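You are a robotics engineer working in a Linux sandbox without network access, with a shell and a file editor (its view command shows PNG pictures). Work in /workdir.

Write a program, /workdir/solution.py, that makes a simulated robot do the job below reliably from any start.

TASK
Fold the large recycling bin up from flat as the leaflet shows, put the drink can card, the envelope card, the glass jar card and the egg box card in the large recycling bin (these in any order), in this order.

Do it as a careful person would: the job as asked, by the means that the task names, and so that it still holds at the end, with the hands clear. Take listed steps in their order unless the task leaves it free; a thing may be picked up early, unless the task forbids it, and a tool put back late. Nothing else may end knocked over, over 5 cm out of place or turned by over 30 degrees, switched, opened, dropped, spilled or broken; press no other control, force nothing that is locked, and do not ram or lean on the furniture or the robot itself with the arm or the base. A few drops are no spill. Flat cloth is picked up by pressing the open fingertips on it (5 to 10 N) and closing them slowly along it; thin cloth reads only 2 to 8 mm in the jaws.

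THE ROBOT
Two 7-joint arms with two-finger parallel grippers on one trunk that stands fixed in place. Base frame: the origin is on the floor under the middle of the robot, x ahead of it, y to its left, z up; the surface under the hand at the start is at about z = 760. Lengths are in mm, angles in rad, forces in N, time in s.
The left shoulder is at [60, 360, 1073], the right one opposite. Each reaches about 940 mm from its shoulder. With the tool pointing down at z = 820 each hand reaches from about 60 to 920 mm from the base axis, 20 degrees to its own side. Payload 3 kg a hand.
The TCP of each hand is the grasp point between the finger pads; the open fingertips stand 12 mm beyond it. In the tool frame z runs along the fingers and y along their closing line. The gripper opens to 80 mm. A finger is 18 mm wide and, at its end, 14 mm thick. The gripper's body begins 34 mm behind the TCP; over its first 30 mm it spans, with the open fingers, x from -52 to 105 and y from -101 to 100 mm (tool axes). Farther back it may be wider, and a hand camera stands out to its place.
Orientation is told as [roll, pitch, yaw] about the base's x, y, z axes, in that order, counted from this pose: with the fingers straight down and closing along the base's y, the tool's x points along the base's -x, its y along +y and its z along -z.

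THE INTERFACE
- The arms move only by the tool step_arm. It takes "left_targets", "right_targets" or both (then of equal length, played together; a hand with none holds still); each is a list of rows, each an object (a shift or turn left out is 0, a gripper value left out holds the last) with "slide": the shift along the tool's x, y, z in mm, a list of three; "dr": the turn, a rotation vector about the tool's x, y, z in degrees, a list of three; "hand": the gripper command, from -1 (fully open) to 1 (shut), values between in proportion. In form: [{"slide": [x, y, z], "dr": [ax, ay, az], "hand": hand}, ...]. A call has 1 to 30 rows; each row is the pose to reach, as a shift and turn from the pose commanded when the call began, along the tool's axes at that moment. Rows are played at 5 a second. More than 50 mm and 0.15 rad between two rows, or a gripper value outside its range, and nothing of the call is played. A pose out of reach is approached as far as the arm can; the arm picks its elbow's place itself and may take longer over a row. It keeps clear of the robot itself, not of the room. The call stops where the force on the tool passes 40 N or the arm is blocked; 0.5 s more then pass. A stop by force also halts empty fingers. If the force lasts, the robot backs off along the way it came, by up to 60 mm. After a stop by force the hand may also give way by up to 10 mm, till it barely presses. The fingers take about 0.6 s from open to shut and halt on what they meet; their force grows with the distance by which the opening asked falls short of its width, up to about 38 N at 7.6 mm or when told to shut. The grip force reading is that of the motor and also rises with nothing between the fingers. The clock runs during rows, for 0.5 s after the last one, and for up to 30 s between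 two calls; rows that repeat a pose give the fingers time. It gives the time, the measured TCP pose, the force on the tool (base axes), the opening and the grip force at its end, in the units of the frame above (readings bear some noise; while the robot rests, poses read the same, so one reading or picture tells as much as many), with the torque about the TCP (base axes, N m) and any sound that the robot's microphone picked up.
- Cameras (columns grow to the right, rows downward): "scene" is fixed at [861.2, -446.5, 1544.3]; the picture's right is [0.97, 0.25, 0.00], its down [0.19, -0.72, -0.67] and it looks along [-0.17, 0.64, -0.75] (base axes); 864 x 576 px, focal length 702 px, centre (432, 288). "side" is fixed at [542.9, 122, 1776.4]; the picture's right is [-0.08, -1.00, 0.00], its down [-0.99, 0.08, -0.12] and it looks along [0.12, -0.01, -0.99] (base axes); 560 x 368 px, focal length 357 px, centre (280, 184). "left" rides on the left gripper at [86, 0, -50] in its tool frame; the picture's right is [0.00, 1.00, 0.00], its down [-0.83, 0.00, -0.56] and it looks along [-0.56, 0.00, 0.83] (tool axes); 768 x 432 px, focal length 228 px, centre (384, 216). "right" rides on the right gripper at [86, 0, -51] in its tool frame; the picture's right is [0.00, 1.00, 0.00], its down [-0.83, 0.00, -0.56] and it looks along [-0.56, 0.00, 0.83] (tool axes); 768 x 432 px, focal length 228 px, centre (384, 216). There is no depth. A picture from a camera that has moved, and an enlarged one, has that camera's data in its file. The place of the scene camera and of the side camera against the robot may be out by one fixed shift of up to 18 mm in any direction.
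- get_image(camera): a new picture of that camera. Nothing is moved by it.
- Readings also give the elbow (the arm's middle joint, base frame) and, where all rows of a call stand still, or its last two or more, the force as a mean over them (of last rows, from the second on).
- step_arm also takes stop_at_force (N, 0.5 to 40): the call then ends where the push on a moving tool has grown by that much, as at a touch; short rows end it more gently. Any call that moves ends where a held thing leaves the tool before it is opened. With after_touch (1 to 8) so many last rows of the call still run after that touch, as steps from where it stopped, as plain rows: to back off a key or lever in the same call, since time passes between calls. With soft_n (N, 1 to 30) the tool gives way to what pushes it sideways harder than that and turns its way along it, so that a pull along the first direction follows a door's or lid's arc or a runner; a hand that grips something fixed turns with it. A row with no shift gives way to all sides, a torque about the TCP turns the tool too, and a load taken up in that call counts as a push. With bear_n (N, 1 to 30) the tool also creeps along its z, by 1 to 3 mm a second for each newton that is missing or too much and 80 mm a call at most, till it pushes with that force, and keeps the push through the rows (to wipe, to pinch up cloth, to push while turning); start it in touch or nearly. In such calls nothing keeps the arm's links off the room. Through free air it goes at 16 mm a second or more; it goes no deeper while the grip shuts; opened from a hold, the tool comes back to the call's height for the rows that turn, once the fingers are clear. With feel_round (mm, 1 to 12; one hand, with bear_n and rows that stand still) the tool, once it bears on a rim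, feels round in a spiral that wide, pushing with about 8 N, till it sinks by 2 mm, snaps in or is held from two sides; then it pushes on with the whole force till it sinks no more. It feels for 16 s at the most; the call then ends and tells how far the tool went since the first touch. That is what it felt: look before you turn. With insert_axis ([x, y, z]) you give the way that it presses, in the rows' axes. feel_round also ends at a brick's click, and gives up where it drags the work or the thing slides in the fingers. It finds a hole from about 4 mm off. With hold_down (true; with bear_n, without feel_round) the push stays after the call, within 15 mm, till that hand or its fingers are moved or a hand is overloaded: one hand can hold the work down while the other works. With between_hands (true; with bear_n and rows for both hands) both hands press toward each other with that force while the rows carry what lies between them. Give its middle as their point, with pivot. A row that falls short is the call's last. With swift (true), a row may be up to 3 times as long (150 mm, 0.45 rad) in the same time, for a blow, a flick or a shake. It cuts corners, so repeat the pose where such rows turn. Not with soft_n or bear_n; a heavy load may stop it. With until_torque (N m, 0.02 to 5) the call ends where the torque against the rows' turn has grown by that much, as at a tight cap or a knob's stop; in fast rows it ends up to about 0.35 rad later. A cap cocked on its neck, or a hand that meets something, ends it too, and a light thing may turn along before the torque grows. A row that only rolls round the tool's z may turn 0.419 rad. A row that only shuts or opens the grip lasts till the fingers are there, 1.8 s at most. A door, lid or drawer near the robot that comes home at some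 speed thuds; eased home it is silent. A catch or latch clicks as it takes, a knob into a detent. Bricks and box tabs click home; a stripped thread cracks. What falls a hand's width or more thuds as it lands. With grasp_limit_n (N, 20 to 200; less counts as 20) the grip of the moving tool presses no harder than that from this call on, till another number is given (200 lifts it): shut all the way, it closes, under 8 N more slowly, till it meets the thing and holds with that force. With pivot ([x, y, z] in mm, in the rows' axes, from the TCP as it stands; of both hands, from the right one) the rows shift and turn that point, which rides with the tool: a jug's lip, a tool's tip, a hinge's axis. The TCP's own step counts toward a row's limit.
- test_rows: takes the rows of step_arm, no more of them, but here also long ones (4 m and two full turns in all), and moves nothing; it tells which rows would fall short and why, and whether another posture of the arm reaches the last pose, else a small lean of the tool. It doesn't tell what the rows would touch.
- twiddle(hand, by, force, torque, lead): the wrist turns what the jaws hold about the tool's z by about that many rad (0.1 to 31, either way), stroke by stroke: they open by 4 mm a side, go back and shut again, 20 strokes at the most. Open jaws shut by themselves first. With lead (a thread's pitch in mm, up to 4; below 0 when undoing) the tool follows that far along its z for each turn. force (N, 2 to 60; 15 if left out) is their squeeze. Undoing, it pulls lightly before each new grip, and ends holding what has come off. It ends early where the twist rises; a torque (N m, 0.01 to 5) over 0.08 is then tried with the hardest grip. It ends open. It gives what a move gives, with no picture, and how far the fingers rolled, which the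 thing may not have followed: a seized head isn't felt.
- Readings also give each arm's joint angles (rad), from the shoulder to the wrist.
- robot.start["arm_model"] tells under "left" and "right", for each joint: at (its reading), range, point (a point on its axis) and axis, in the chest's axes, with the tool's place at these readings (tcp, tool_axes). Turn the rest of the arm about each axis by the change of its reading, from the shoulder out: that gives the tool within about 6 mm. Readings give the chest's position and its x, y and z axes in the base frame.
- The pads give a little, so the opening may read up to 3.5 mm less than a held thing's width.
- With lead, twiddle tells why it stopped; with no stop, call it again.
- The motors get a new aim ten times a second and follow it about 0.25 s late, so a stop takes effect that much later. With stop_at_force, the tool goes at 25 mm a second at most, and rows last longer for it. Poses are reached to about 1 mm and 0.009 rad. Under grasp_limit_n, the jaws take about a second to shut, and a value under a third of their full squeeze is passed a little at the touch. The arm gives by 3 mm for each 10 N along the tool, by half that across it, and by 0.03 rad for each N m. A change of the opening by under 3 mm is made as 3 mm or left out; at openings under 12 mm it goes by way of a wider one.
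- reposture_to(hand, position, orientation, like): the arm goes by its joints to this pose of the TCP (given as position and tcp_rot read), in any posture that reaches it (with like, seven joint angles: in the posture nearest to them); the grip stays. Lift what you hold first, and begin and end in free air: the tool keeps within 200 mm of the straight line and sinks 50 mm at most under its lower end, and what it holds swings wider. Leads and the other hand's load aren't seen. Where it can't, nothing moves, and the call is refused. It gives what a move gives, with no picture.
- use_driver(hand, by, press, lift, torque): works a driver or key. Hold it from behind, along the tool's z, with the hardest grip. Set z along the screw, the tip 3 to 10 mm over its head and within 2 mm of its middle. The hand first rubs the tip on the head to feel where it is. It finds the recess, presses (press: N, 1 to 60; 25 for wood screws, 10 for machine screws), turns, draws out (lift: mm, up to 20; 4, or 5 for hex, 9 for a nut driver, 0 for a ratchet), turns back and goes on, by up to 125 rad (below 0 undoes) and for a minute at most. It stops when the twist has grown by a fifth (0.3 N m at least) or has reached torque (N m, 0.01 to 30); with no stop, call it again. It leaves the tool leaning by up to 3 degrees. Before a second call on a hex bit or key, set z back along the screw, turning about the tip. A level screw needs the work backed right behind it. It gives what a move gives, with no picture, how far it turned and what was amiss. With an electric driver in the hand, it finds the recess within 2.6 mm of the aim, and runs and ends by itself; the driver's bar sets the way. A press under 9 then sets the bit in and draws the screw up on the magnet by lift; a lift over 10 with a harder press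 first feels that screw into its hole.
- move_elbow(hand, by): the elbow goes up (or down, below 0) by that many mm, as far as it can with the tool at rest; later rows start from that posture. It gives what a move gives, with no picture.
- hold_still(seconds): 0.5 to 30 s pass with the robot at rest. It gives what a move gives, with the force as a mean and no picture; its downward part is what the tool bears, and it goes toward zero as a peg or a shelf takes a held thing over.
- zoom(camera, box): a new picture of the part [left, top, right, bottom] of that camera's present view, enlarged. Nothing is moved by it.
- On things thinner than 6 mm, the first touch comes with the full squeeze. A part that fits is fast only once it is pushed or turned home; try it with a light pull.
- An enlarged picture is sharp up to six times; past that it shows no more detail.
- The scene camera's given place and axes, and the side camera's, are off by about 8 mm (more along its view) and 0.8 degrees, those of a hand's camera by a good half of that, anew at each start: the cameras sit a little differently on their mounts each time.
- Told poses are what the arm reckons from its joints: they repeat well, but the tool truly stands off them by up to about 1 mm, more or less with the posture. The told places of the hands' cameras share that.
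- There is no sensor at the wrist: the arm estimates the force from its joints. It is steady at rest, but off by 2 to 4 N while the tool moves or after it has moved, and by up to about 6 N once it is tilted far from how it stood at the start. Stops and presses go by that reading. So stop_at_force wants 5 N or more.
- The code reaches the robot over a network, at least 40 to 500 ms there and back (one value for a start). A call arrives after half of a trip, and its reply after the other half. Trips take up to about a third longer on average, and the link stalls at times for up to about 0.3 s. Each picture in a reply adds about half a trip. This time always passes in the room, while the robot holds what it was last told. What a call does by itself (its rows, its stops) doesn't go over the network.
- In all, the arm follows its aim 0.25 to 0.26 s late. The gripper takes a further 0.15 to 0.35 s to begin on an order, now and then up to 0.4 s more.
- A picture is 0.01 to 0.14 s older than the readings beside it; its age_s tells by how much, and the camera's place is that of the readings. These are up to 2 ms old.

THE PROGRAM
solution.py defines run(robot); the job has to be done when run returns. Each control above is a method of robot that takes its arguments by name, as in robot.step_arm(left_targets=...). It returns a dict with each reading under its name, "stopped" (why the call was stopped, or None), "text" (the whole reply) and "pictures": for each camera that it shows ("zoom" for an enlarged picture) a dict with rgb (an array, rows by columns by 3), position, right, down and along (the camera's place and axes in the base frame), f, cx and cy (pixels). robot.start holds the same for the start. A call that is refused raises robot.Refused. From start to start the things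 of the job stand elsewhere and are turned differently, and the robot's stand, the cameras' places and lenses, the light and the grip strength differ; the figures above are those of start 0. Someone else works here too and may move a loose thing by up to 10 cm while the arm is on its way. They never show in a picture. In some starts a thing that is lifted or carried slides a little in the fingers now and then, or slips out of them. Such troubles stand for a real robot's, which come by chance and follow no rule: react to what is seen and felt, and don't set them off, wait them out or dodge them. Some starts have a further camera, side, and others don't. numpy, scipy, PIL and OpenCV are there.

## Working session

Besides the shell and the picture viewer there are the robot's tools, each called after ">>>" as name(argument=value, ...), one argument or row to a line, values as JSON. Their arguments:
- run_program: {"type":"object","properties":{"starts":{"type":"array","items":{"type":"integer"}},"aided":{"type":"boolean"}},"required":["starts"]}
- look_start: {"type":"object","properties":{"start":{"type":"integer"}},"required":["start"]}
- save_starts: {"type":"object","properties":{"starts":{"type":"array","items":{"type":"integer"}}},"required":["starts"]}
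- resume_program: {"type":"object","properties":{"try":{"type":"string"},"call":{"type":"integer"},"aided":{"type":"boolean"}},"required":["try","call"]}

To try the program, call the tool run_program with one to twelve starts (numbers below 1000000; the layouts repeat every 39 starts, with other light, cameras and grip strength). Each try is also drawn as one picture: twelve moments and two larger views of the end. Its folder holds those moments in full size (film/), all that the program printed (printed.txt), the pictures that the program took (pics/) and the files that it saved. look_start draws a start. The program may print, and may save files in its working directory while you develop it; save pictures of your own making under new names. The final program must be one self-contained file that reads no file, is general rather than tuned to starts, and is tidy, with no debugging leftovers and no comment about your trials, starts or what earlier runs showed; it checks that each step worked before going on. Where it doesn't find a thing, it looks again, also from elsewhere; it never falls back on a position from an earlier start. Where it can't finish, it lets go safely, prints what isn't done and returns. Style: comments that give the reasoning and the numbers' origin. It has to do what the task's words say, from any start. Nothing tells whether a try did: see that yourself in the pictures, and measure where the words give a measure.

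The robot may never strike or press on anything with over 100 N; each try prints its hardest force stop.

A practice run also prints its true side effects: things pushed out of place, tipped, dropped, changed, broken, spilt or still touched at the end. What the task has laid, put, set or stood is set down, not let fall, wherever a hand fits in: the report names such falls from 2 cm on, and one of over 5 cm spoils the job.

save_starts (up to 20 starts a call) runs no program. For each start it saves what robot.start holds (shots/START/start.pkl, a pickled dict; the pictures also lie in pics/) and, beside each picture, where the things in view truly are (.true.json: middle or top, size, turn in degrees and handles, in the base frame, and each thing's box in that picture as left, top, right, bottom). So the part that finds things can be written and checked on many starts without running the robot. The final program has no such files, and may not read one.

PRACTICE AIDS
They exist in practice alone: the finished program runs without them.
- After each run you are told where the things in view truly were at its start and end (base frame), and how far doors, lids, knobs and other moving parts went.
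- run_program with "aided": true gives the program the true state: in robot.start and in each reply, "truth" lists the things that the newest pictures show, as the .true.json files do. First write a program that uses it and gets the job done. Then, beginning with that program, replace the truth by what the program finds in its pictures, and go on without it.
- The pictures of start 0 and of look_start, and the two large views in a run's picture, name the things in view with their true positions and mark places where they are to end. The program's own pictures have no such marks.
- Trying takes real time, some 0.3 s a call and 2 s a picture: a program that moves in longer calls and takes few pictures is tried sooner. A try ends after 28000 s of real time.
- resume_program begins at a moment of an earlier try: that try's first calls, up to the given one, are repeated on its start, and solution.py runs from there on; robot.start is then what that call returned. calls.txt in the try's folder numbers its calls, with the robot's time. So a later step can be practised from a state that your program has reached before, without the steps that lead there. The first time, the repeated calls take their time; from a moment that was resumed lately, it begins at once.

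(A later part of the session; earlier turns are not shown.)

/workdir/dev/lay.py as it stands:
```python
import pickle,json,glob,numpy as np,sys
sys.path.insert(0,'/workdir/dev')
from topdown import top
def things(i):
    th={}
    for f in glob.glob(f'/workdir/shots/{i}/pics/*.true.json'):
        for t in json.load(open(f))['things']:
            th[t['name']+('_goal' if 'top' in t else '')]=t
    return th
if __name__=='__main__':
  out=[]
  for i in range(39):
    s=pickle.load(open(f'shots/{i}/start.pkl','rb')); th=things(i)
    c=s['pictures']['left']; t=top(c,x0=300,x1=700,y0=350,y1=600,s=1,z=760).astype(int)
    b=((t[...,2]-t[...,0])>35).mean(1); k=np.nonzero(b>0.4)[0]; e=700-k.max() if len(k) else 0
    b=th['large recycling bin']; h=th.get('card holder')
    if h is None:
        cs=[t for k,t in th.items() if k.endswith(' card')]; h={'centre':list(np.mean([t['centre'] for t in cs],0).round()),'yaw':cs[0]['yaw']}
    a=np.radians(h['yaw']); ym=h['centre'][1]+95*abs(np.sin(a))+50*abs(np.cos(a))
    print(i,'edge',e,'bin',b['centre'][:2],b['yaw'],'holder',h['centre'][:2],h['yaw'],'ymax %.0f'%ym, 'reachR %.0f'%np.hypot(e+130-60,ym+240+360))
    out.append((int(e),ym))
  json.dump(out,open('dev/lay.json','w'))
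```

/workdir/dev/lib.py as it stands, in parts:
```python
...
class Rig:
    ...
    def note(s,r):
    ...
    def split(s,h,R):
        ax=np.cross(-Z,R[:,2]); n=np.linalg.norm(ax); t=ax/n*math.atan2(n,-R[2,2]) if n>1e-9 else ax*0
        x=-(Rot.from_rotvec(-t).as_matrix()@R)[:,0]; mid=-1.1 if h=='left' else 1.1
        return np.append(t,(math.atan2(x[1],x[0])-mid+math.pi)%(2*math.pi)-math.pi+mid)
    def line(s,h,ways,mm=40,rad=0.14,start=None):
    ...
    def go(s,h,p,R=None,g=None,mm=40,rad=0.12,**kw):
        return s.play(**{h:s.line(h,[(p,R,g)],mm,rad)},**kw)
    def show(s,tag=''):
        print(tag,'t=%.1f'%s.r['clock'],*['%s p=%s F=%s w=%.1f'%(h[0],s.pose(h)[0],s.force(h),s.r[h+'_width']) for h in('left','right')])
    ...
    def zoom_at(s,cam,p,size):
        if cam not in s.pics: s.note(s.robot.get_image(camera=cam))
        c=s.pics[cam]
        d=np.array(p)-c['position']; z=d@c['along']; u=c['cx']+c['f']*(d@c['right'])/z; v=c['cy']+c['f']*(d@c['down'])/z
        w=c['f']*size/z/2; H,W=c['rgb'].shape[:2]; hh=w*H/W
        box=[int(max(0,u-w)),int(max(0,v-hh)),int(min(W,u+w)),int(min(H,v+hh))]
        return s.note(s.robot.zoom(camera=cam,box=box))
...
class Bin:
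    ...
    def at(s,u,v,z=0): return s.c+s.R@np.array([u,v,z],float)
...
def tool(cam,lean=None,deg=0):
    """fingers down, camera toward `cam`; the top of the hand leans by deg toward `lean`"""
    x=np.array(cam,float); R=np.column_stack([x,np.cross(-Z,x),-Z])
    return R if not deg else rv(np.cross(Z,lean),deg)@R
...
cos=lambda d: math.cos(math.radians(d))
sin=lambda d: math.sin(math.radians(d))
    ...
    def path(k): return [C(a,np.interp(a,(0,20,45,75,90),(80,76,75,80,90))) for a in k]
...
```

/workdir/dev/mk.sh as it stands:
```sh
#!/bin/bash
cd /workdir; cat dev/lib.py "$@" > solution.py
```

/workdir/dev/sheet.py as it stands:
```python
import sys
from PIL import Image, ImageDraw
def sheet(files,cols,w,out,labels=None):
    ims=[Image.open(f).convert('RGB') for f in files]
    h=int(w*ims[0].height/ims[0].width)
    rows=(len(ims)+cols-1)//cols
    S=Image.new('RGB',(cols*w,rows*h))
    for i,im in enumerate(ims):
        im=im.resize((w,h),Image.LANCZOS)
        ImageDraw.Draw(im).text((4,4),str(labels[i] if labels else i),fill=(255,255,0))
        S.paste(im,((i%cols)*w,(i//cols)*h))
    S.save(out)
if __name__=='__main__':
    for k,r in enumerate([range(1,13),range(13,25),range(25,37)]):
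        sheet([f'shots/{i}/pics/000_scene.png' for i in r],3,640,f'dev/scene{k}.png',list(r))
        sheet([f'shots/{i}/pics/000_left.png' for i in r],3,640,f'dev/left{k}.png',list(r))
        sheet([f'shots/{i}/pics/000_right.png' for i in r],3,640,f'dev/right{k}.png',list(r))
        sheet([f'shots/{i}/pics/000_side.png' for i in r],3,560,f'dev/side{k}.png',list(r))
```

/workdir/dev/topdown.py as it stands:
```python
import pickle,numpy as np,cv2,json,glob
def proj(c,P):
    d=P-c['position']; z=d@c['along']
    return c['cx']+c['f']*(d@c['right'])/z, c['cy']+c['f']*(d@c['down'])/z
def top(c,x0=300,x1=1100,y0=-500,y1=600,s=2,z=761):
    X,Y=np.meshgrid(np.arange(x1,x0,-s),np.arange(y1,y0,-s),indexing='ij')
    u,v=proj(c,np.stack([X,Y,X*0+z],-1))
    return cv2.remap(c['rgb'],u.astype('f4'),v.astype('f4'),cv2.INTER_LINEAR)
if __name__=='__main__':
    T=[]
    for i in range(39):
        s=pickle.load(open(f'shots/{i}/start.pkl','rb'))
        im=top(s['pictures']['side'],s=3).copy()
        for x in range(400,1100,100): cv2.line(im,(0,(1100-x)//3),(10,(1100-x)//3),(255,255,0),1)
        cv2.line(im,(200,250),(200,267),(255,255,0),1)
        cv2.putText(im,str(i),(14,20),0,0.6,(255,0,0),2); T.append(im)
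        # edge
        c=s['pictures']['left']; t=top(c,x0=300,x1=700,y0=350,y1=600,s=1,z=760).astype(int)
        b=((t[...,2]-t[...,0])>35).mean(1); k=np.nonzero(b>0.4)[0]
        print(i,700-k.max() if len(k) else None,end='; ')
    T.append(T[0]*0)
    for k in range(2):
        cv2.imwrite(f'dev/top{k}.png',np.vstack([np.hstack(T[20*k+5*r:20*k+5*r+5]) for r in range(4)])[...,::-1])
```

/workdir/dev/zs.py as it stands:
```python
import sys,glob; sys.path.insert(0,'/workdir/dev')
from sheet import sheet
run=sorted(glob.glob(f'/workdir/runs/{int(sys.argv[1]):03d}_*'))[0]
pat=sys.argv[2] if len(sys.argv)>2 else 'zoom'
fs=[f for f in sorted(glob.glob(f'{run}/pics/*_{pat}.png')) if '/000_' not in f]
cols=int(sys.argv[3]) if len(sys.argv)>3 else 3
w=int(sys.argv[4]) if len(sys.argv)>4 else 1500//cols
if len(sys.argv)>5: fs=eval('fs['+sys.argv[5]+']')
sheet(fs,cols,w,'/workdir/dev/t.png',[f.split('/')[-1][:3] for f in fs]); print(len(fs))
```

```bash
cd /workdir; python dev/lay.py; cat dev/geom.py | head -50; ls shots/0 shots/0/pics; python - <<'E'
import pickle
for i in range(0,39,3):
    s=pickle.load(open(f'/workdir/shots/{i}/start.pkl','rb'))
    print(i,{k:(v['rgb'].shape[:2],round(v['f']),[round(x) for x in v['position']]) for k,v in s['pictures'].items() if k in('scene','side')}, s['left_position'],s['right_position'])
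E
```

```text
0 edge 426 bin [644.0, 284.0] 23.0 holder [np.float64(593.0), np.float64(-113.0)] 82.0 ymax -12 reachR 769
1 edge 426 bin [640.0, 166.0] -124.0 holder [591.0, -112.0] 29.0 ymax -22 reachR 761
2 edge 474 bin [665.0, 274.0] -113.0 holder [664.0, -96.0] 140.0 ymax 3 reachR 812
3 edge 479 bin [624.0, 191.0] 154.0 holder [688.0, -185.0] 55.0 ymax -79 reachR 757
4 edge 503 bin [620.0, 141.0] 146.0 holder [634.0, -219.0] -61.0 ymax -112 reachR 753
5 edge 569 bin [752.0, 119.0] -80.0 holder [702.0, -285.0] 7.0 ymax -224 reachR 742
6 edge 573 bin [770.0, 176.0] 103.0 holder [740.0, -215.0] -149.0 ymax -123 reachR 800
7 edge 442 bin [633.0, 70.0] -144.0 holder [np.float64(530.0), np.float64(-240.0)] 47.0 ymax -136 reachR 691
8 edge 511 bin [668.0, 218.0] 108.0 holder [586.0, -227.0] 114.0 ymax -120 reachR 754
9 edge 433 bin [606.0, 244.0] 94.0 holder [576.0, -113.0] -131.0 ymax -8 reachR 776
10 edge 532 bin [729.0, 167.0] 99.0 holder [716.0, -124.0] 131.0 ymax -19 reachR 836
11 edge 453 bin [520.0, 258.0] 78.0 holder [np.float64(615.0), np.float64(52.0)] 88.0 ymax 149 reachR 913
12 edge 586 bin [719.0, 66.0] 86.0 holder [707.0, -262.0] -61.0 ymax -155 reachR 793
13 edge 429 bin [636.0, 174.0] 148.0 holder [572.0, -169.0] 117.0 ymax -62 reachR 734
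14 edge 517 bin [710.0, 204.0] 114.0 holder [648.0, -272.0] -70.0 ymax -166 reachR 730
15 edge 525 bin [738.0, 172.0] 120.0 holder [677.0, -202.0] -80.0 ymax -100 reachR 777
16 edge 559 bin [722.0, 261.0] -29.0 holder [696.0, -56.0] -100.0 ymax 46 reachR 902
17 edge 463 bin [634.0, 206.0] 89.0 holder [np.float64(646.0), np.float64(-216.0)] -113.0 ymax -109 reachR 725
18 edge 568 bin [730.0, 256.0] -86.0 holder [770.0, -234.0] -36.0 ymax -138 reachR 788
19 edge 524 bin [723.0, 225.0] -86.0 holder [698.0, -45.0] -156.0 ymax 39 reachR 873
20 edge 483 bin [670.0, 137.0] -148.0 holder [613.0, -187.0] -13.0 ymax -117 reachR 734
21 edge 383 bin [589.0, 225.0] -4.0 holder [516.0, -192.0] -12.0 ymax -123 reachR 658
22 edge 514 bin [747.0, 343.0] -46.0 holder [702.0, -91.0] -88.0 ymax 6 reachR 841
23 edge 447 bin [584.0, 58.0] -68.0 holder [np.float64(633.0), np.float64(-250.0)] -103.0 ymax -146 reachR 688
24 edge 488 bin [519.0, 224.0] 78.0 holder [496.0, -121.0] 108.0 ymax -15 reachR 808
25 edge 519 bin [599.0, 113.0] -43.0 holder [571.0, -157.0] 8.0 ymax -94 reachR 776
26 edge 422 bin [651.0, 183.0] 110.0 holder [594.0, -232.0] -89.0 ymax -136 reachR 676
27 edge 384 bin [559.0, 176.0] 36.0 holder [498.0, -169.0] 73.0 ymax -64 reachR 703
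28 edge 479 bin [625.0, 224.0] 68.0 holder [625.0, -81.0] -82.0 ymax 20 reachR 828
29 edge 417 bin [659.0, 117.0] -175.0 holder [598.0, -323.0] -95.0 ymax -224 reachR 615
30 edge 528 bin [681.0, 96.0] -161.0 holder [652.0, -141.0] 127.0 ymax -35 reachR 823
31 edge 481 bin [702.0, 229.0] -180.0 holder [680.0, -72.0] 19.0 ymax 6 reachR 819
32 edge 525 bin [702.0, 213.0] -97.0 holder [646.0, -134.0] -173.0 ymax -73 reachR 795
33 edge 531 bin [743.0, 199.0] 55.0 holder [np.float64(746.0), np.float64(-172.0)] -161.0 ymax -94 reachR 786
34 edge 436 bin [632.0, 364.0] -73.0 holder [571.0, -103.0] 22.0 ymax -21 reachR 769
35 edge 516 bin [736.0, 238.0] 104.0 holder [710.0, -91.0] 147.0 ymax 3 reachR 841
36 edge 436 bin [594.0, 258.0] -92.0 holder [np.float64(534.0), np.float64(-174.0)] 99.0 ymax -72 reachR 731
37 edge 385 bin [573.0, 141.0] 163.0 holder [np.float64(504.0), np.float64(-136.0)] -5.0 ymax -78 reachR 693
38 edge 380 bin [584.0, 306.0] -175.0 holder [585.0, -158.0] 55.0 ymax -52 reachR 709
import json,glob,numpy as np,collections
D=collections.defaultdict(list)
C=collections.defaultdict(list)
for i in range(39):
    th={}
    for f in glob.glob(f'shots/{i}/pics/*.true.json'):
        for t in json.load(open(f))['things']:
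            th[t['name']+('_goal' if 'top' in t else '')]=t
    b=th['large recycling bin']; a=np.radians(b['yaw'])
    R=np.array([[np.cos(a),np.sin(a),0],[-np.sin(a),np.cos(a),0],[0,0,1]])
    for k,t in th.items():
        if 'pivot' in t:
            D[k].append(np.r_[R@(np.array(t['pivot'])-b['centre']),R@(np.array(t['centre'])-b['centre']),R@(np.array(t.get('handles',[t['centre']])[0])-b['centre']),t['now']])
        if 'top' in t: D[k].append(np.r_[R@(np.array(t['top'])-b['centre']),t['size']])
    c=th['drink can card']; a=np.radians(c['yaw'])
    R=np.array([[np.cos(a),np.sin(a),0],[-np.sin(a),np.cos(a),0],[0,0,1]])
    for k,t in th.items():
        if k.endswith('card'): C[k].append(R@(np.array(t['centre'])-c['centre']))
    print(i,b['tilt'],b['foot_top_z'],[(k[20:],t['now']) for k,t in th.items() if abs(t.get('now',0))>0.5])
np.set_printoptions(precision=1,suppress=True,linewidth=200)
for k,v in sorted(D.items()): print(k[20:].ljust(20),len(v),np.mean(v,0))
for k,v in sorted(C.items()): print(k.ljust(20),len(v),np.mean(v,0),np.std(v,0))
shots/0:
pics
start.pkl

shots/0/pics:
000_left.json
000_left.png
000_left.true.json
000_right.json
000_right.png
000_right.true.json
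000_scene.json
000_scene.png
000_scene.true.json
000_side.json
000_side.png
000_side.true.json
0 {'scene': ((576, 864), 702, [861, -446, 1544]), 'side': ((368, 560), 357, [543, 122, 1776])} [556.3, 295.6, 993.6] [592.1, -213.9, 1077.4]
3 {'scene': ((576, 864), 659, [501, 704, 1428]), 'side': ((368, 560), 460, [642, 91, 1795])} [512.9, 188.3, 1063.7] [512.5, -213.3, 1071.1]
6 {'scene': ((576, 864), 791, [73, 802, 1530]), 'side': ((368, 560), 436, [718, 247, 1780])} [612.5, 284.3, 1079.2] [636.6, -272.4, 1009.6]
9 {'scene': ((576, 864), 791, [1016, 847, 1778]), 'side': ((368, 560), 309, [395, 40, 1746])} [577.4, 345.1, 1097.9] [568.9, -196.0, 994.3]
12 {'scene': ((576, 864), 706, [757, 662, 1458]), 'side': ((368, 560), 418, [506, -237, 1780])} [650.3, 149.7, 1088.7] [581.0, -381.5, 1079.0]
15 {'scene': ((576, 864), 791, [53, 692, 1660]), 'side': ((368, 560), 432, [633, 58, 1788])} [554.4, 149.6, 1062.5] [618.8, -237.3, 1011.5]
18 {'scene': ((576, 864), 791, [577, 1116, 1596]), 'side': ((368, 560), 354, [642, 324, 1783])} [534.8, 199.5, 1063.7] [635.3, -262.2, 1074.8]
21 {'scene': ((576, 864), 791, [291, 822, 1827]), 'side': ((368, 560), 495, [744, 0, 1794])} [499.1, 157.0, 1096.6] [492.8, -190.5, 1053.1]
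24 {'scene': ((576, 864), 703, [518, 824, 1348]), 'side': ((368, 560), 327, [364, 69, 1784])} [635.9, 276.7, 1092.3] [552.9, -253.2, 1068.2]
27 {'scene': ((576, 864), 690, [332, 757, 1348]), 'side': ((368, 560), 356, [907, 53, 1755])} [497.2, 136.4, 1020.7] [594.3, -282.4, 1019.4]
30 {'scene': ((576, 864), 791, [272, 852, 1689]), 'side': ((368, 560), 506, [502, -376, 2114])} [631.7, 207.3, 1043.2] [557.5, -301.3, 1003.8]
33 {'scene': ((576, 864), 791, [436, -748, 1774]), 'side': ((368, 560), 506, [364, -373, 2275])} [580.1, 241.6, 1097.2] [449.7, -735.3, 1008.8]
36 {'scene': ((576, 864), 700, [488, 856, 1372]), 'side': ((368, 560), 421, [506, 369, 1765])} [563.5, 219.1, 1016.3] [519.6, -202.8, 1063.9]
```

View /workdir/dev/top0.png

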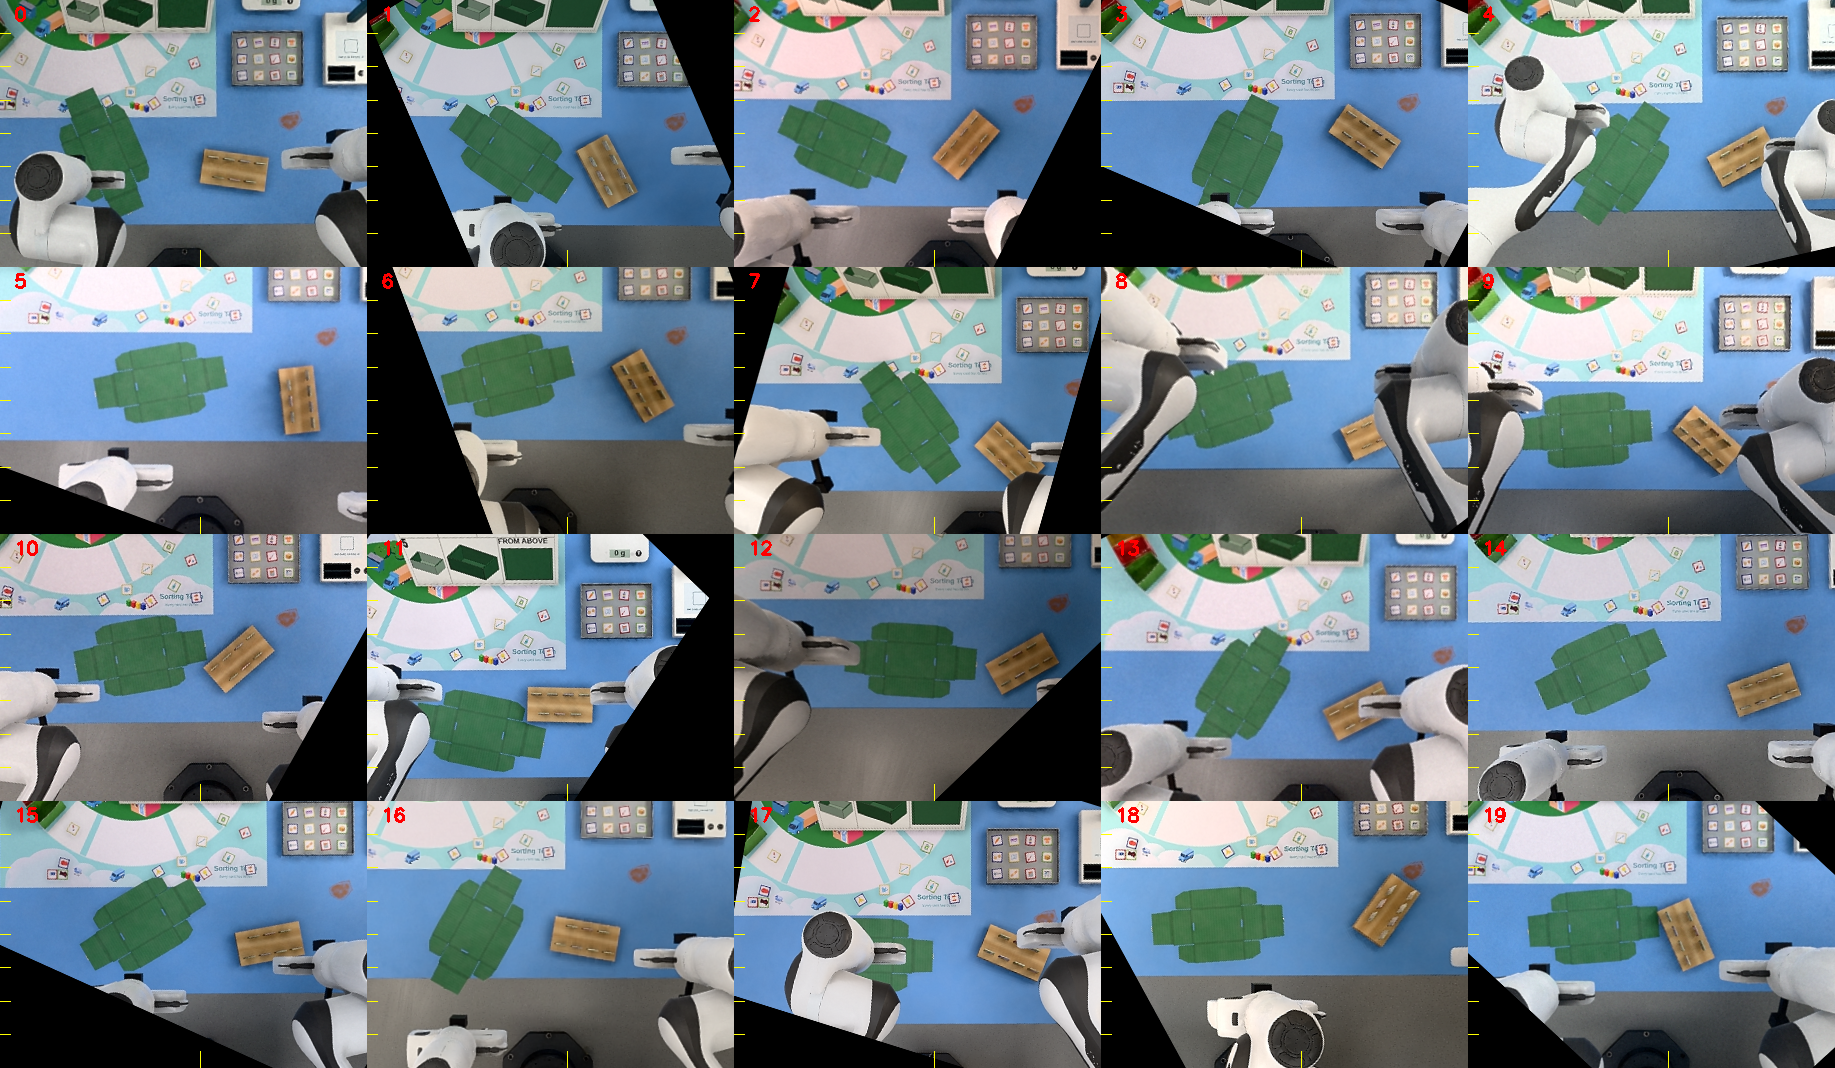

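```bash
cd /workdir; cat > dev/e24.py <<'E'
def run(robot):
    g=Rig(robot); B=Bin((634,206),89)
    def pic(h,zoom=False):
        g.note(robot.get_image(camera=h))
        if zoom:
            for box in zoom: g.note(robot.zoom(camera=h,box=box))
    g.go('right',np.array([560,-260,1000.]),tool((-1,0,0)))
    for cam,u,v,h in ((B.u,90,0,220),(B.v,0,30,200),(-B.u,-90,0,220),(B.v,90,30,90),(B.v,-90,30,90),(B.v,-90,-30,90),(B.v,90,-30,90)):
        g.go('left',B.at(u,v,h),tool(cam),0); pic('left')
    g.go('left',B.at(0,0,200),tool(B.v,-B.v,20),0); pic('left',[[192,60,576,276]])
    g.go('left',B.at(250,0,220),tool(B.u),0)
    g.go('right',B.at(-90,0,220),tool(-B.u),0); pic('right')
    g.go('right',B.at(-60,30,200),tool(B.v),0); pic('right')
    H=Bin((638,-223),-113)
    cam=H.u if H.u[1]<0 else -H.u
    g.go('right',H.at(0,0,200),tool(cam),30); pic('right',[[256,110,512,254]])
    for v in (-120,120):
        g.go('right',H.at(0,v,100)-cam*30,tool(cam),30); pic('right')
        g.zoom_at('right',H.at(0,0,25),330)
    g.go('right',H.at(0,-60,90),tool(H.v*-1),30); pic('right'); g.zoom_at('right',H.at(0,0,25),260)
    g.go('right',H.at(0,60,90),tool(H.v),30); pic('right'); g.zoom_at('right',H.at(0,0,25),260)
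    # vertical hold with the left hand beside it
    g.go('right',B.at(-152,0,60),tool(-B.u),76)
    for u in (-5,10):
        rows=g.rows('left',[(B.at(u,0,100),tool(B.u),0),(B.at(u,-130,20),tool(B.u),0),(B.at(u,130,20),tool(B.u),0)])
        print(robot.test_rows(left_targets=rows)['text'][:400])
    g.go('left',B.at(-5,0,62),tool(B.u),0); g.show(); g.note(robot.get_image(camera='scene')); g.zoom_at('scene',B.at(-80,0,150),600)
E
dev/mk.sh dev/e24.py
```

```text
(no output)
```

>>> run_program(
  starts=[17],
  aided=true,
)

```text
start 17: the program ran to its end; ended at 59 s after 44 calls; force stops 0; side effects: none; picture: runs/040_start17/film.png
truly, at the start (base frame, mm): large recycling bin middle [634.0, 206.0, 761.0], turned 89.0 degrees; drink can card middle [639.0, -148.0, 786.0], turned -113.0 degrees; large recycling bin top [630.0, 206.0, 762.0], turned 89.0 degrees; envelope card middle [603.0, -233.0, 786.0], turned -113.0 degrees; glass jar card middle [681.0, -191.0, 786.0], turned -113.0 degrees; egg box card middle [645.0, -276.0, 786.0], turned -113.0 degrees; large recycling bin back wall middle [554.0, 208.0, 761.0], turned to -0.0 degrees (shut 90.0, open 0.0); large recycling bin left back ear middle [554.0, 113.0, 761.0], turned to 0.0 degrees (shut 90.0, open 0.0); large recycling bin left outer wall middle [631.0, 102.0, 761.0], turned to 0.0 degrees (shut 90.0, open 0.0); large recycling bin left wall top middle [631.0, 71.0, 761.0], turned to -0.0 degrees (shut 90.0, open 0.0); large recycling bin front wall middle [714.0, 204.0, 761.0], turned to -0.0 degrees (shut 90.0, open 0.0); large recycling bin right back ear middle [559.0, 304.0, 761.0], turned to -0.0 degrees (shut 90.0, open 0.0); large recycling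 bin left front ear middle [709.0, 109.0, 761.0], turned to -0.0 degrees (shut 90.0, open 0.0); large recycling bin right outer wall middle [637.0, 311.0, 761.0], turned to 0.0 degrees (shut 90.0, open 0.0); large recycling bin left inner wall middle [630.0, 41.0, 761.0], turned to -0.0 degrees (shut 90.0, open 0.0); glue tube card middle [663.0, -234.0, 786.0], turned -113.0 degrees
truly, at the end (base frame, mm): large recycling bin middle [634.0, 206.0, 761.0], turned 89.0 degrees; drink can card middle [639.0, -148.0, 786.0], turned -113.0 degrees; large recycling bin top [630.0, 206.0, 762.0], turned 89.0 degrees; envelope card middle [603.0, -233.0, 786.0], turned -113.0 degrees; glass jar card middle [681.0, -191.0, 786.0], turned -113.0 degrees; egg box card middle [645.0, -276.0, 786.0], turned -113.0 degrees; large recycling bin left inner wall middle [630.0, 41.0, 761.0], turned to -0.0 degrees (shut 90.0, open 0.0); large recycling bin left wall top middle [631.0, 71.0, 761.0], turned to -0.0 degrees (shut 90.0, open 0.0); large recycling bin left outer wall middle [631.0, 102.0, 761.0], turned to 0.0 degrees (shut 90.0, open 0.0); large recycling bin back wall middle [554.0, 208.0, 761.0], turned to -0.0 degrees (shut 90.0, open 0.0); large recycling bin front wall middle [714.0, 204.0, 761.0], turned to -0.0 degrees (shut 90.0, open 0.0); large recycling bin left front ear middle [709.0, 109.0, 761.0], turned to -0.0 degrees (shut 90.0, open 0.0); large recycling bin left back ear middle [554.0, 113.0, 761.0], turned to 0.0 degrees (shut 90.0, open 0.0); large recycling bin right outer wall middle [637.0, 311.0, 761.0], turned to 0.0 degrees (shut 90.0, open 0.0); large recycling bin right back ear middle [559.0, 304.0, 761.0], turned to -0.0 degrees (shut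 90.0, open 0.0); large recycling bin right front ear middle [714.0, 300.0, 761.0], turned to -0.0 degrees (shut 90.0, open 0.0)
truly, parts that move: large recycling bin back wall turns from 90 (shut) to 0 (open) degrees: -0 at the start, -0 to -0 on the way, -0 at the end; large recycling bin left back ear turns from 90 (shut) to 0 (open) degrees: 0 at the start, 0 to 0 on the way, 0 at the end; large recycling bin left outer wall turns from 90 (shut) to 0 (open) degrees: 0 at the start, 0 to 0 on the way, 0 at the end; large recycling bin left wall top turns from 90 (shut) to 0 (open) degrees: -0 at the start, -0 to -0 on the way, -0 at the end; large recycling bin front wall turns from 90 (shut) to 0 (open) degrees: -0 at the start, -0 to -0 on the way, -0 at the end; large recycling bin right back ear turns from 90 (shut) to 0 (open) degrees: -0 at the start, -0 to -0 on the way, -0 at the end; large recycling bin left front ear turns from 90 (shut) to 0 (open) degrees: -0 at the start, -0 to -0 on the way, -0 at the end; large recycling bin right outer wall turns from 90 (shut) to 0 (open) degrees: 0 at the start, 0 to 0 on the way, 0 at the end
every row is in reach
every row is in reach
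 t=58.4 l p=[633.5 200.8 823.5] F=[-0.6  0.3 -0.3] w=0.0 r p=[630.7  54.9 819.5] F=[ 0.4  0.2 -1.3] w=76.2
```

```bash
cd /workdir; ls runs/040_start17/pics | tr '\n' ' '; cat runs/040_start17/pics/00[2-4]_left.json | head -30; python dev/zs.py 40 left 3 560
```

```text
000_left.json 000_left.png 000_right.json 000_right.png 000_scene.json 000_scene.png 000_side.json 000_side.png 003_left.json 003_left.png 006_left.json 006_left.png 008_left.json 008_left.png 011_left.json 011_left.png 013_left.json 013_left.png 015_left.json 015_left.png 018_left.json 018_left.png 020_left.json 020_left.png 021_zoom.json 021_zoom.png 025_right.json 025_right.png 028_right.json 028_right.png 030_right.json 030_right.png 031_zoom.json 031_zoom.png 033_right.json 033_right.png 034_zoom.json 034_zoom.png 037_right.json 037_right.png 038_zoom.json 038_zoom.png 041_right.json 041_right.png 042_zoom.json 042_zoom.png 045_right.json 045_right.png 046_zoom.json 046_zoom.png 052_scene.json 052_scene.png 053_zoom.json 053_zoom.png {"position": [636.3, 382.8, 1030.1], "right": [0.9998, -0.0202, -0.0023], "down": [-0.0154, -0.827, 0.5619], "along": [-0.0133, -0.5618, -0.8272], "f": 228.3, "cx": 384.0, "cy": 216.0, "age_s": 0.034}8
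```

View /workdir/dev/t.png

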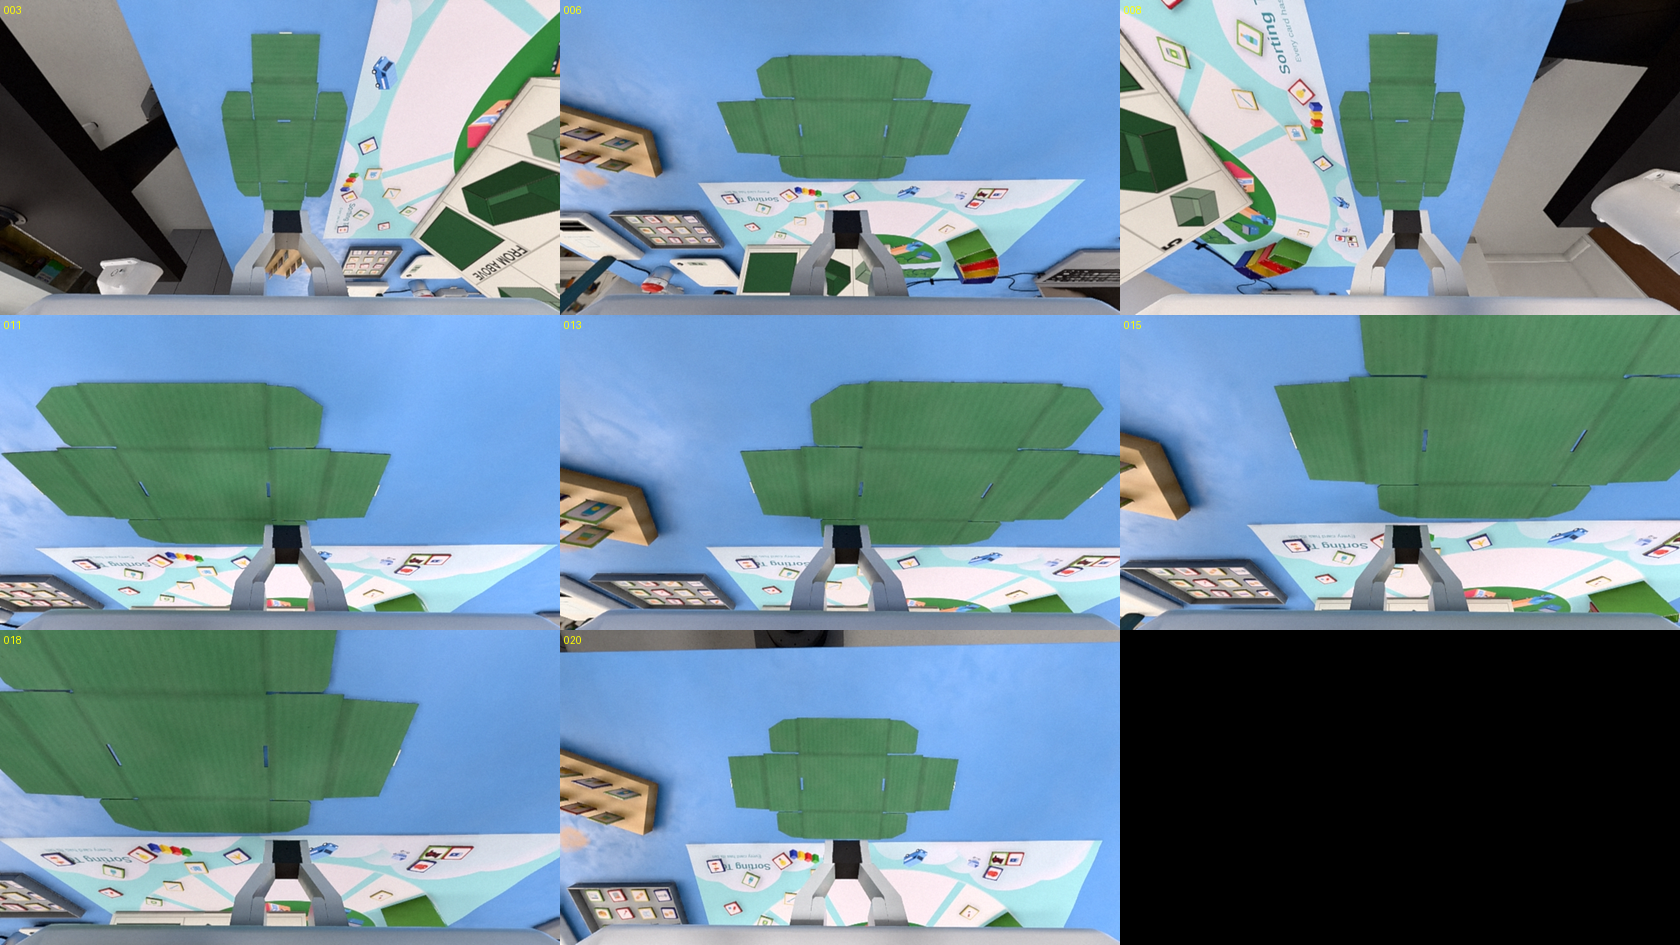

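```bash
cd /workdir; python - <<'E'
import sys; sys.path.insert(0,'dev')
from sheet import sheet
d='runs/040_start17/pics/'
fs=[d+f+'.png' for f in ('030_right','031_zoom','033_right','034_zoom','037_right','038_zoom','042_zoom','046_zoom','053_zoom')]
sheet(fs,3,620,'dev/t.png',[f.split('/')[-1][:3] for f in fs])
E
```

```text
(no output)
```

View /workdir/dev/t.png

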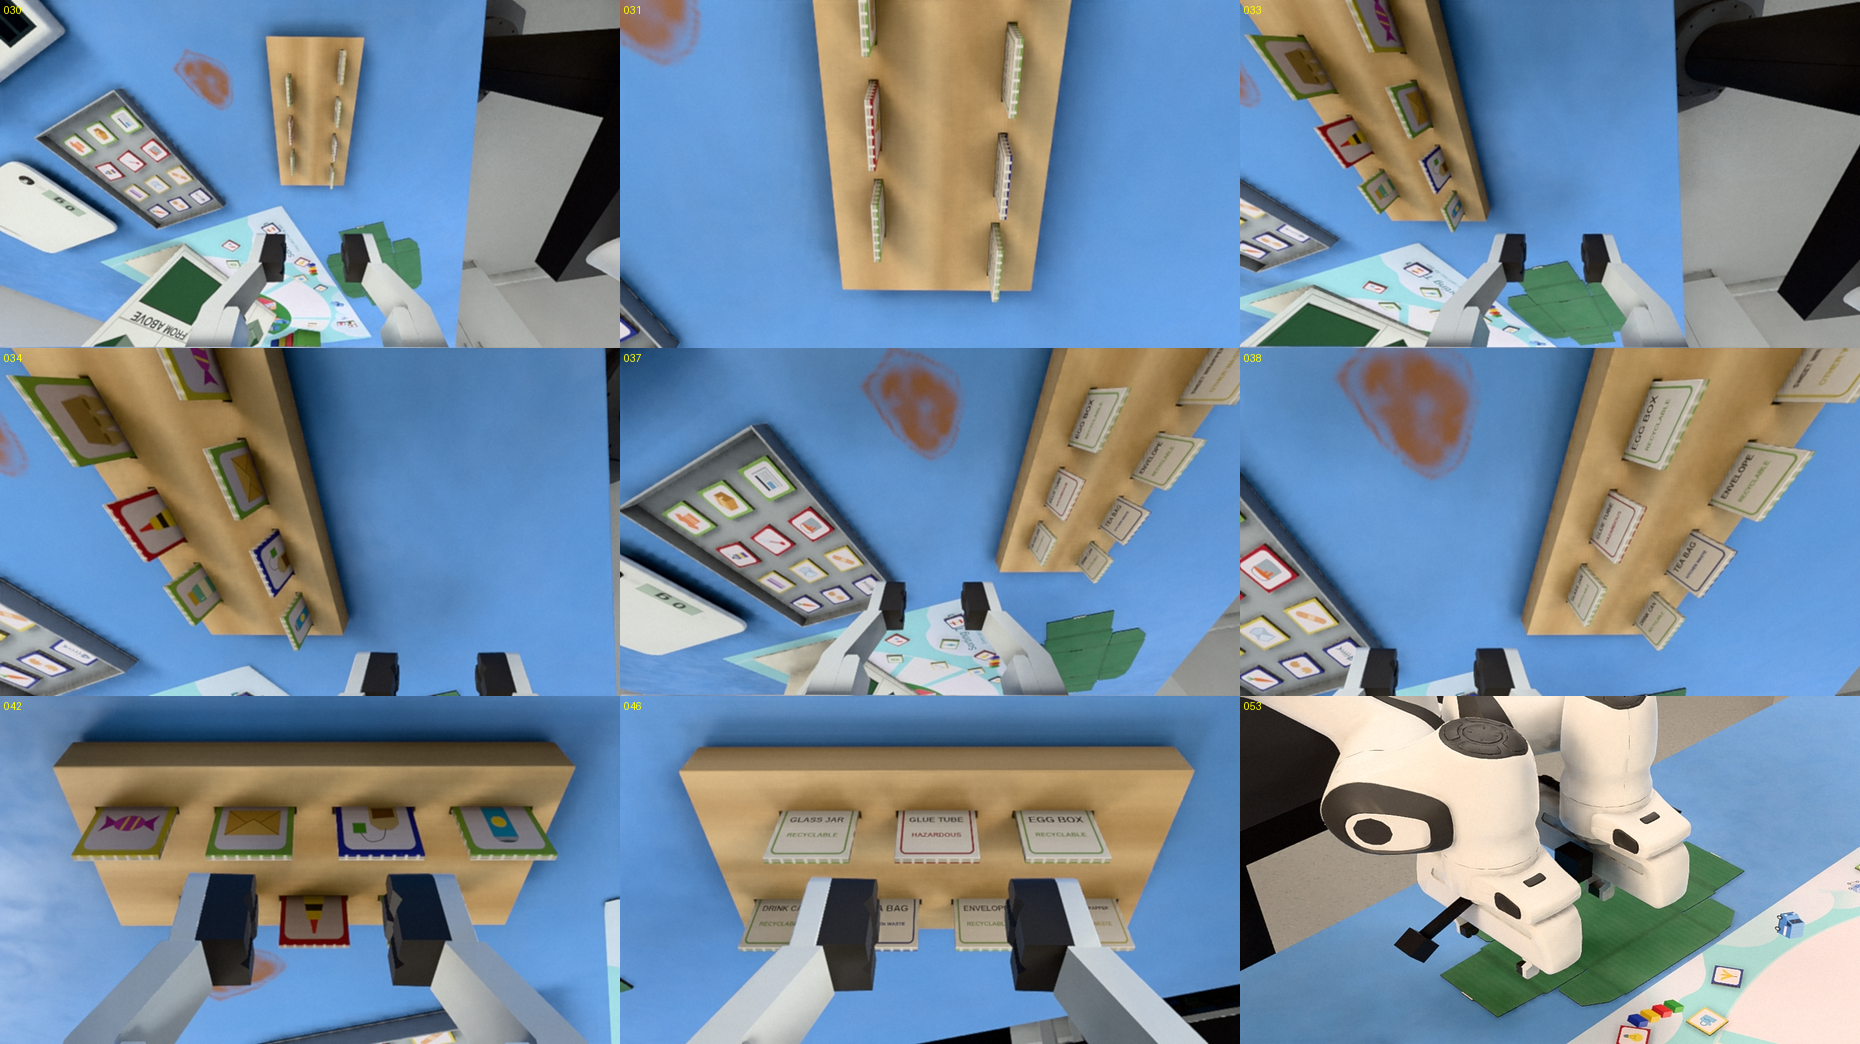

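```bash
cd /workdir; cat > dev/pic.py <<'E'
import json,glob,numpy as np,cv2
def load(f):
    c=json.load(open(f[:-4]+'.json')); c={k:(np.array(v,float) if isinstance(v,list) else v) for k,v in c.items()}
    c['rgb']=cv2.imread(f)[...,::-1].copy(); return c
def run(n,pat='*'):
    d=sorted(glob.glob(f'/workdir/runs/{n:03d}_*'))[0]
    return sorted(glob.glob(f'{d}/pics/{pat}.png'))
E
python - <<'E'
import sys; sys.path.insert(0,'dev')
from pic import *; from topdown import proj
c=load(run(40,'021*')[0])
a=np.radians(89); u=np.array([np.cos(a),np.sin(a),0]); v=np.array([-np.sin(a),np.cos(a),0])
s=4
U,V=np.meshgrid(np.arange(-210,210,1/s),np.arange(-125,125,1/s))
P=np.array([634,206,762])+U[...,None]*u+V[...,None]*v
x,y=proj(c,P); im=cv2.remap(c['rgb'],(x-.5).astype('f4'),(y-.5).astype('f4'),cv2.INTER_CUBIC)
for k in range(-200,210,20):
    cv2.line(im,((k+210)*s,0),((k+210)*s,10),(255,0,0)); cv2.putText(im,str(k),((k+210)*s-10,24),0,.4,(255,0,0))
for k in range(-120,125,20):
    cv2.line(im,(0,(k+125)*s),(10,(k+125)*s),(255,0,0)); cv2.putText(im,str(k),(12,(k+125)*s+4),0,.4,(255,0,0))
cv2.imwrite('dev/t.png',im[...,::-1]); print(c['f'],c['cx'],c['cy'],c['rgb'].shape)
E
```

```text
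456.6 384.0 312.0 (432, 768, 3)
```

View /workdir/dev/t.png

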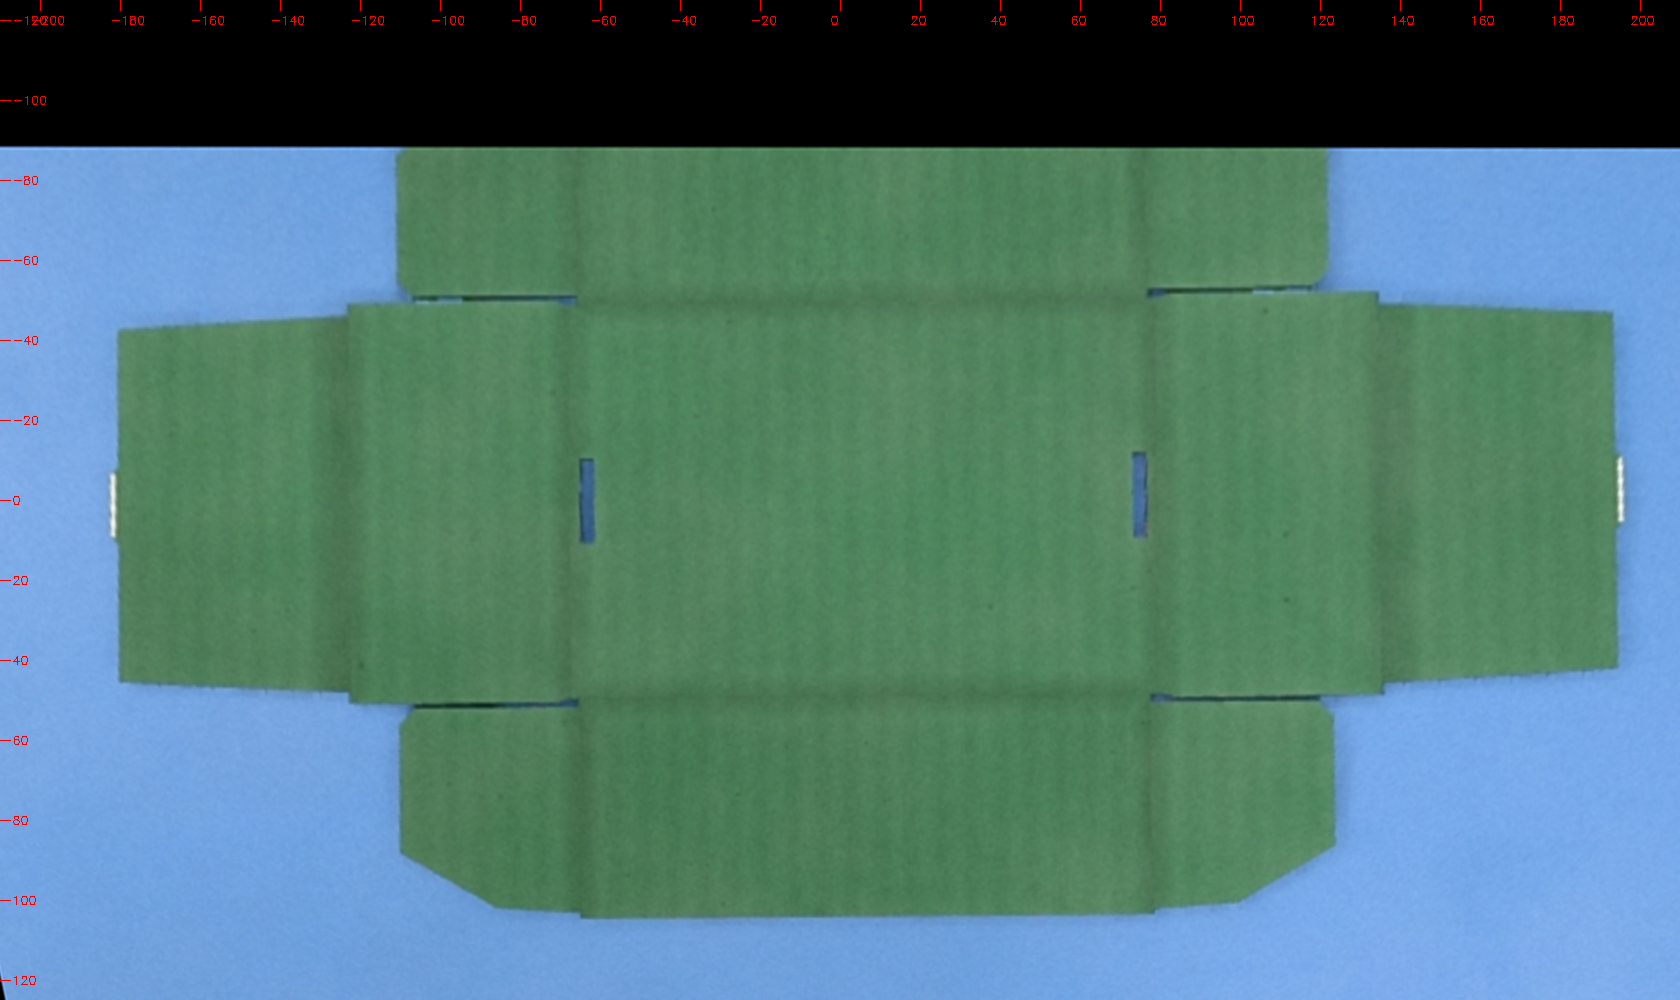

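```bash
cd /workdir; python - <<'E'
import sys,pickle; sys.path.insert(0,'dev')
import numpy as np
from lay import things; from topdown import proj
np.set_printoptions(precision=2,suppress=True,linewidth=200)
rows={'bin':[],'table':[],'wood':[]}
import json
L=json.load(open('dev/lay.json'))
for i in range(39):
    s=pickle.load(open(f'shots/{i}/start.pkl','rb')); th=things(i)
    b=th['large recycling bin']; cs=np.mean([t['centre'] for k,t in th.items() if k in('drink can card','envelope card','glass jar card','egg box card')],0)
    for cam in ('left','right','scene'):
        c=s['pictures'][cam]
        for nm,P in (('bin',np.array(b['centre'],float)),('table',np.array([L[i][0]+200,520,760.])),('table',np.array([L[i][0]+100,-480,760.])),('wood',np.r_[cs[:2],778])):
            if (P-c['position'])@c['along']<50: continue
            x,y=proj(c,P); H,W=c['rgb'].shape[:2]
            if 5<x<W-5 and 5<y<H-5:
                col=np.median(c['rgb'][int(y)-3:int(y)+4,int(x)-3:int(x)+4].reshape(-1,3),0)
                rows[nm].append(np.r_[col,col[0]/col[1],col[2]/col[1]])
for k,v in rows.items():
    v=np.array(v); print(k,len(v)); print(np.percentile(v,[0,5,15,25,50,75,85,95,100],axis=0))
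E
```

```text
bin 116
[[ 40.    83.    50.     0.44   0.59]
 [ 48.    92.75  60.5    0.48   0.62]
 [ 54.25 103.25  67.25   0.5    0.64]
 [ 57.75 109.    73.     0.52   0.65]
 [ 66.5  119.    81.     0.56   0.68]
 [ 75.   126.    87.25   0.59   0.7 ]
 [ 80.25 131.    91.     0.61   0.72]
 [ 87.5  145.25 105.25   0.64   0.74]
 [116.   179.   137.     0.65   0.77]]
table 145
[[  8.    23.    47.     0.35   0.75]
 [ 54.8   96.4  132.     0.56   1.09]
 [ 74.6  116.   159.8    0.61   1.29]
 [ 82.   126.   173.     0.63   1.34]
 [ 94.   142.   195.     0.66   1.38]
 [107.   154.   209.     0.71   1.42]
 [121.6  162.4  217.4    0.77   1.44]
 [138.8  185.8  232.8    0.9    1.48]
 [209.   232.   255.     1.04   2.04]]
wood 117
[[ 12.    12.    16.     0.99   0.46]
 [103.6   83.    49.8    1.1    0.54]
 [126.    98.    60.8    1.18   0.6 ]
 [140.   111.    72.     1.21   0.64]
 [161.   130.    90.     1.25   0.68]
 [181.   146.   104.     1.29   0.75]
 [190.2  157.6  115.8    1.32   0.79]
 [228.4  189.   156.     1.35   0.89]
 [254.   227.   201.     1.45   1.33]]
```

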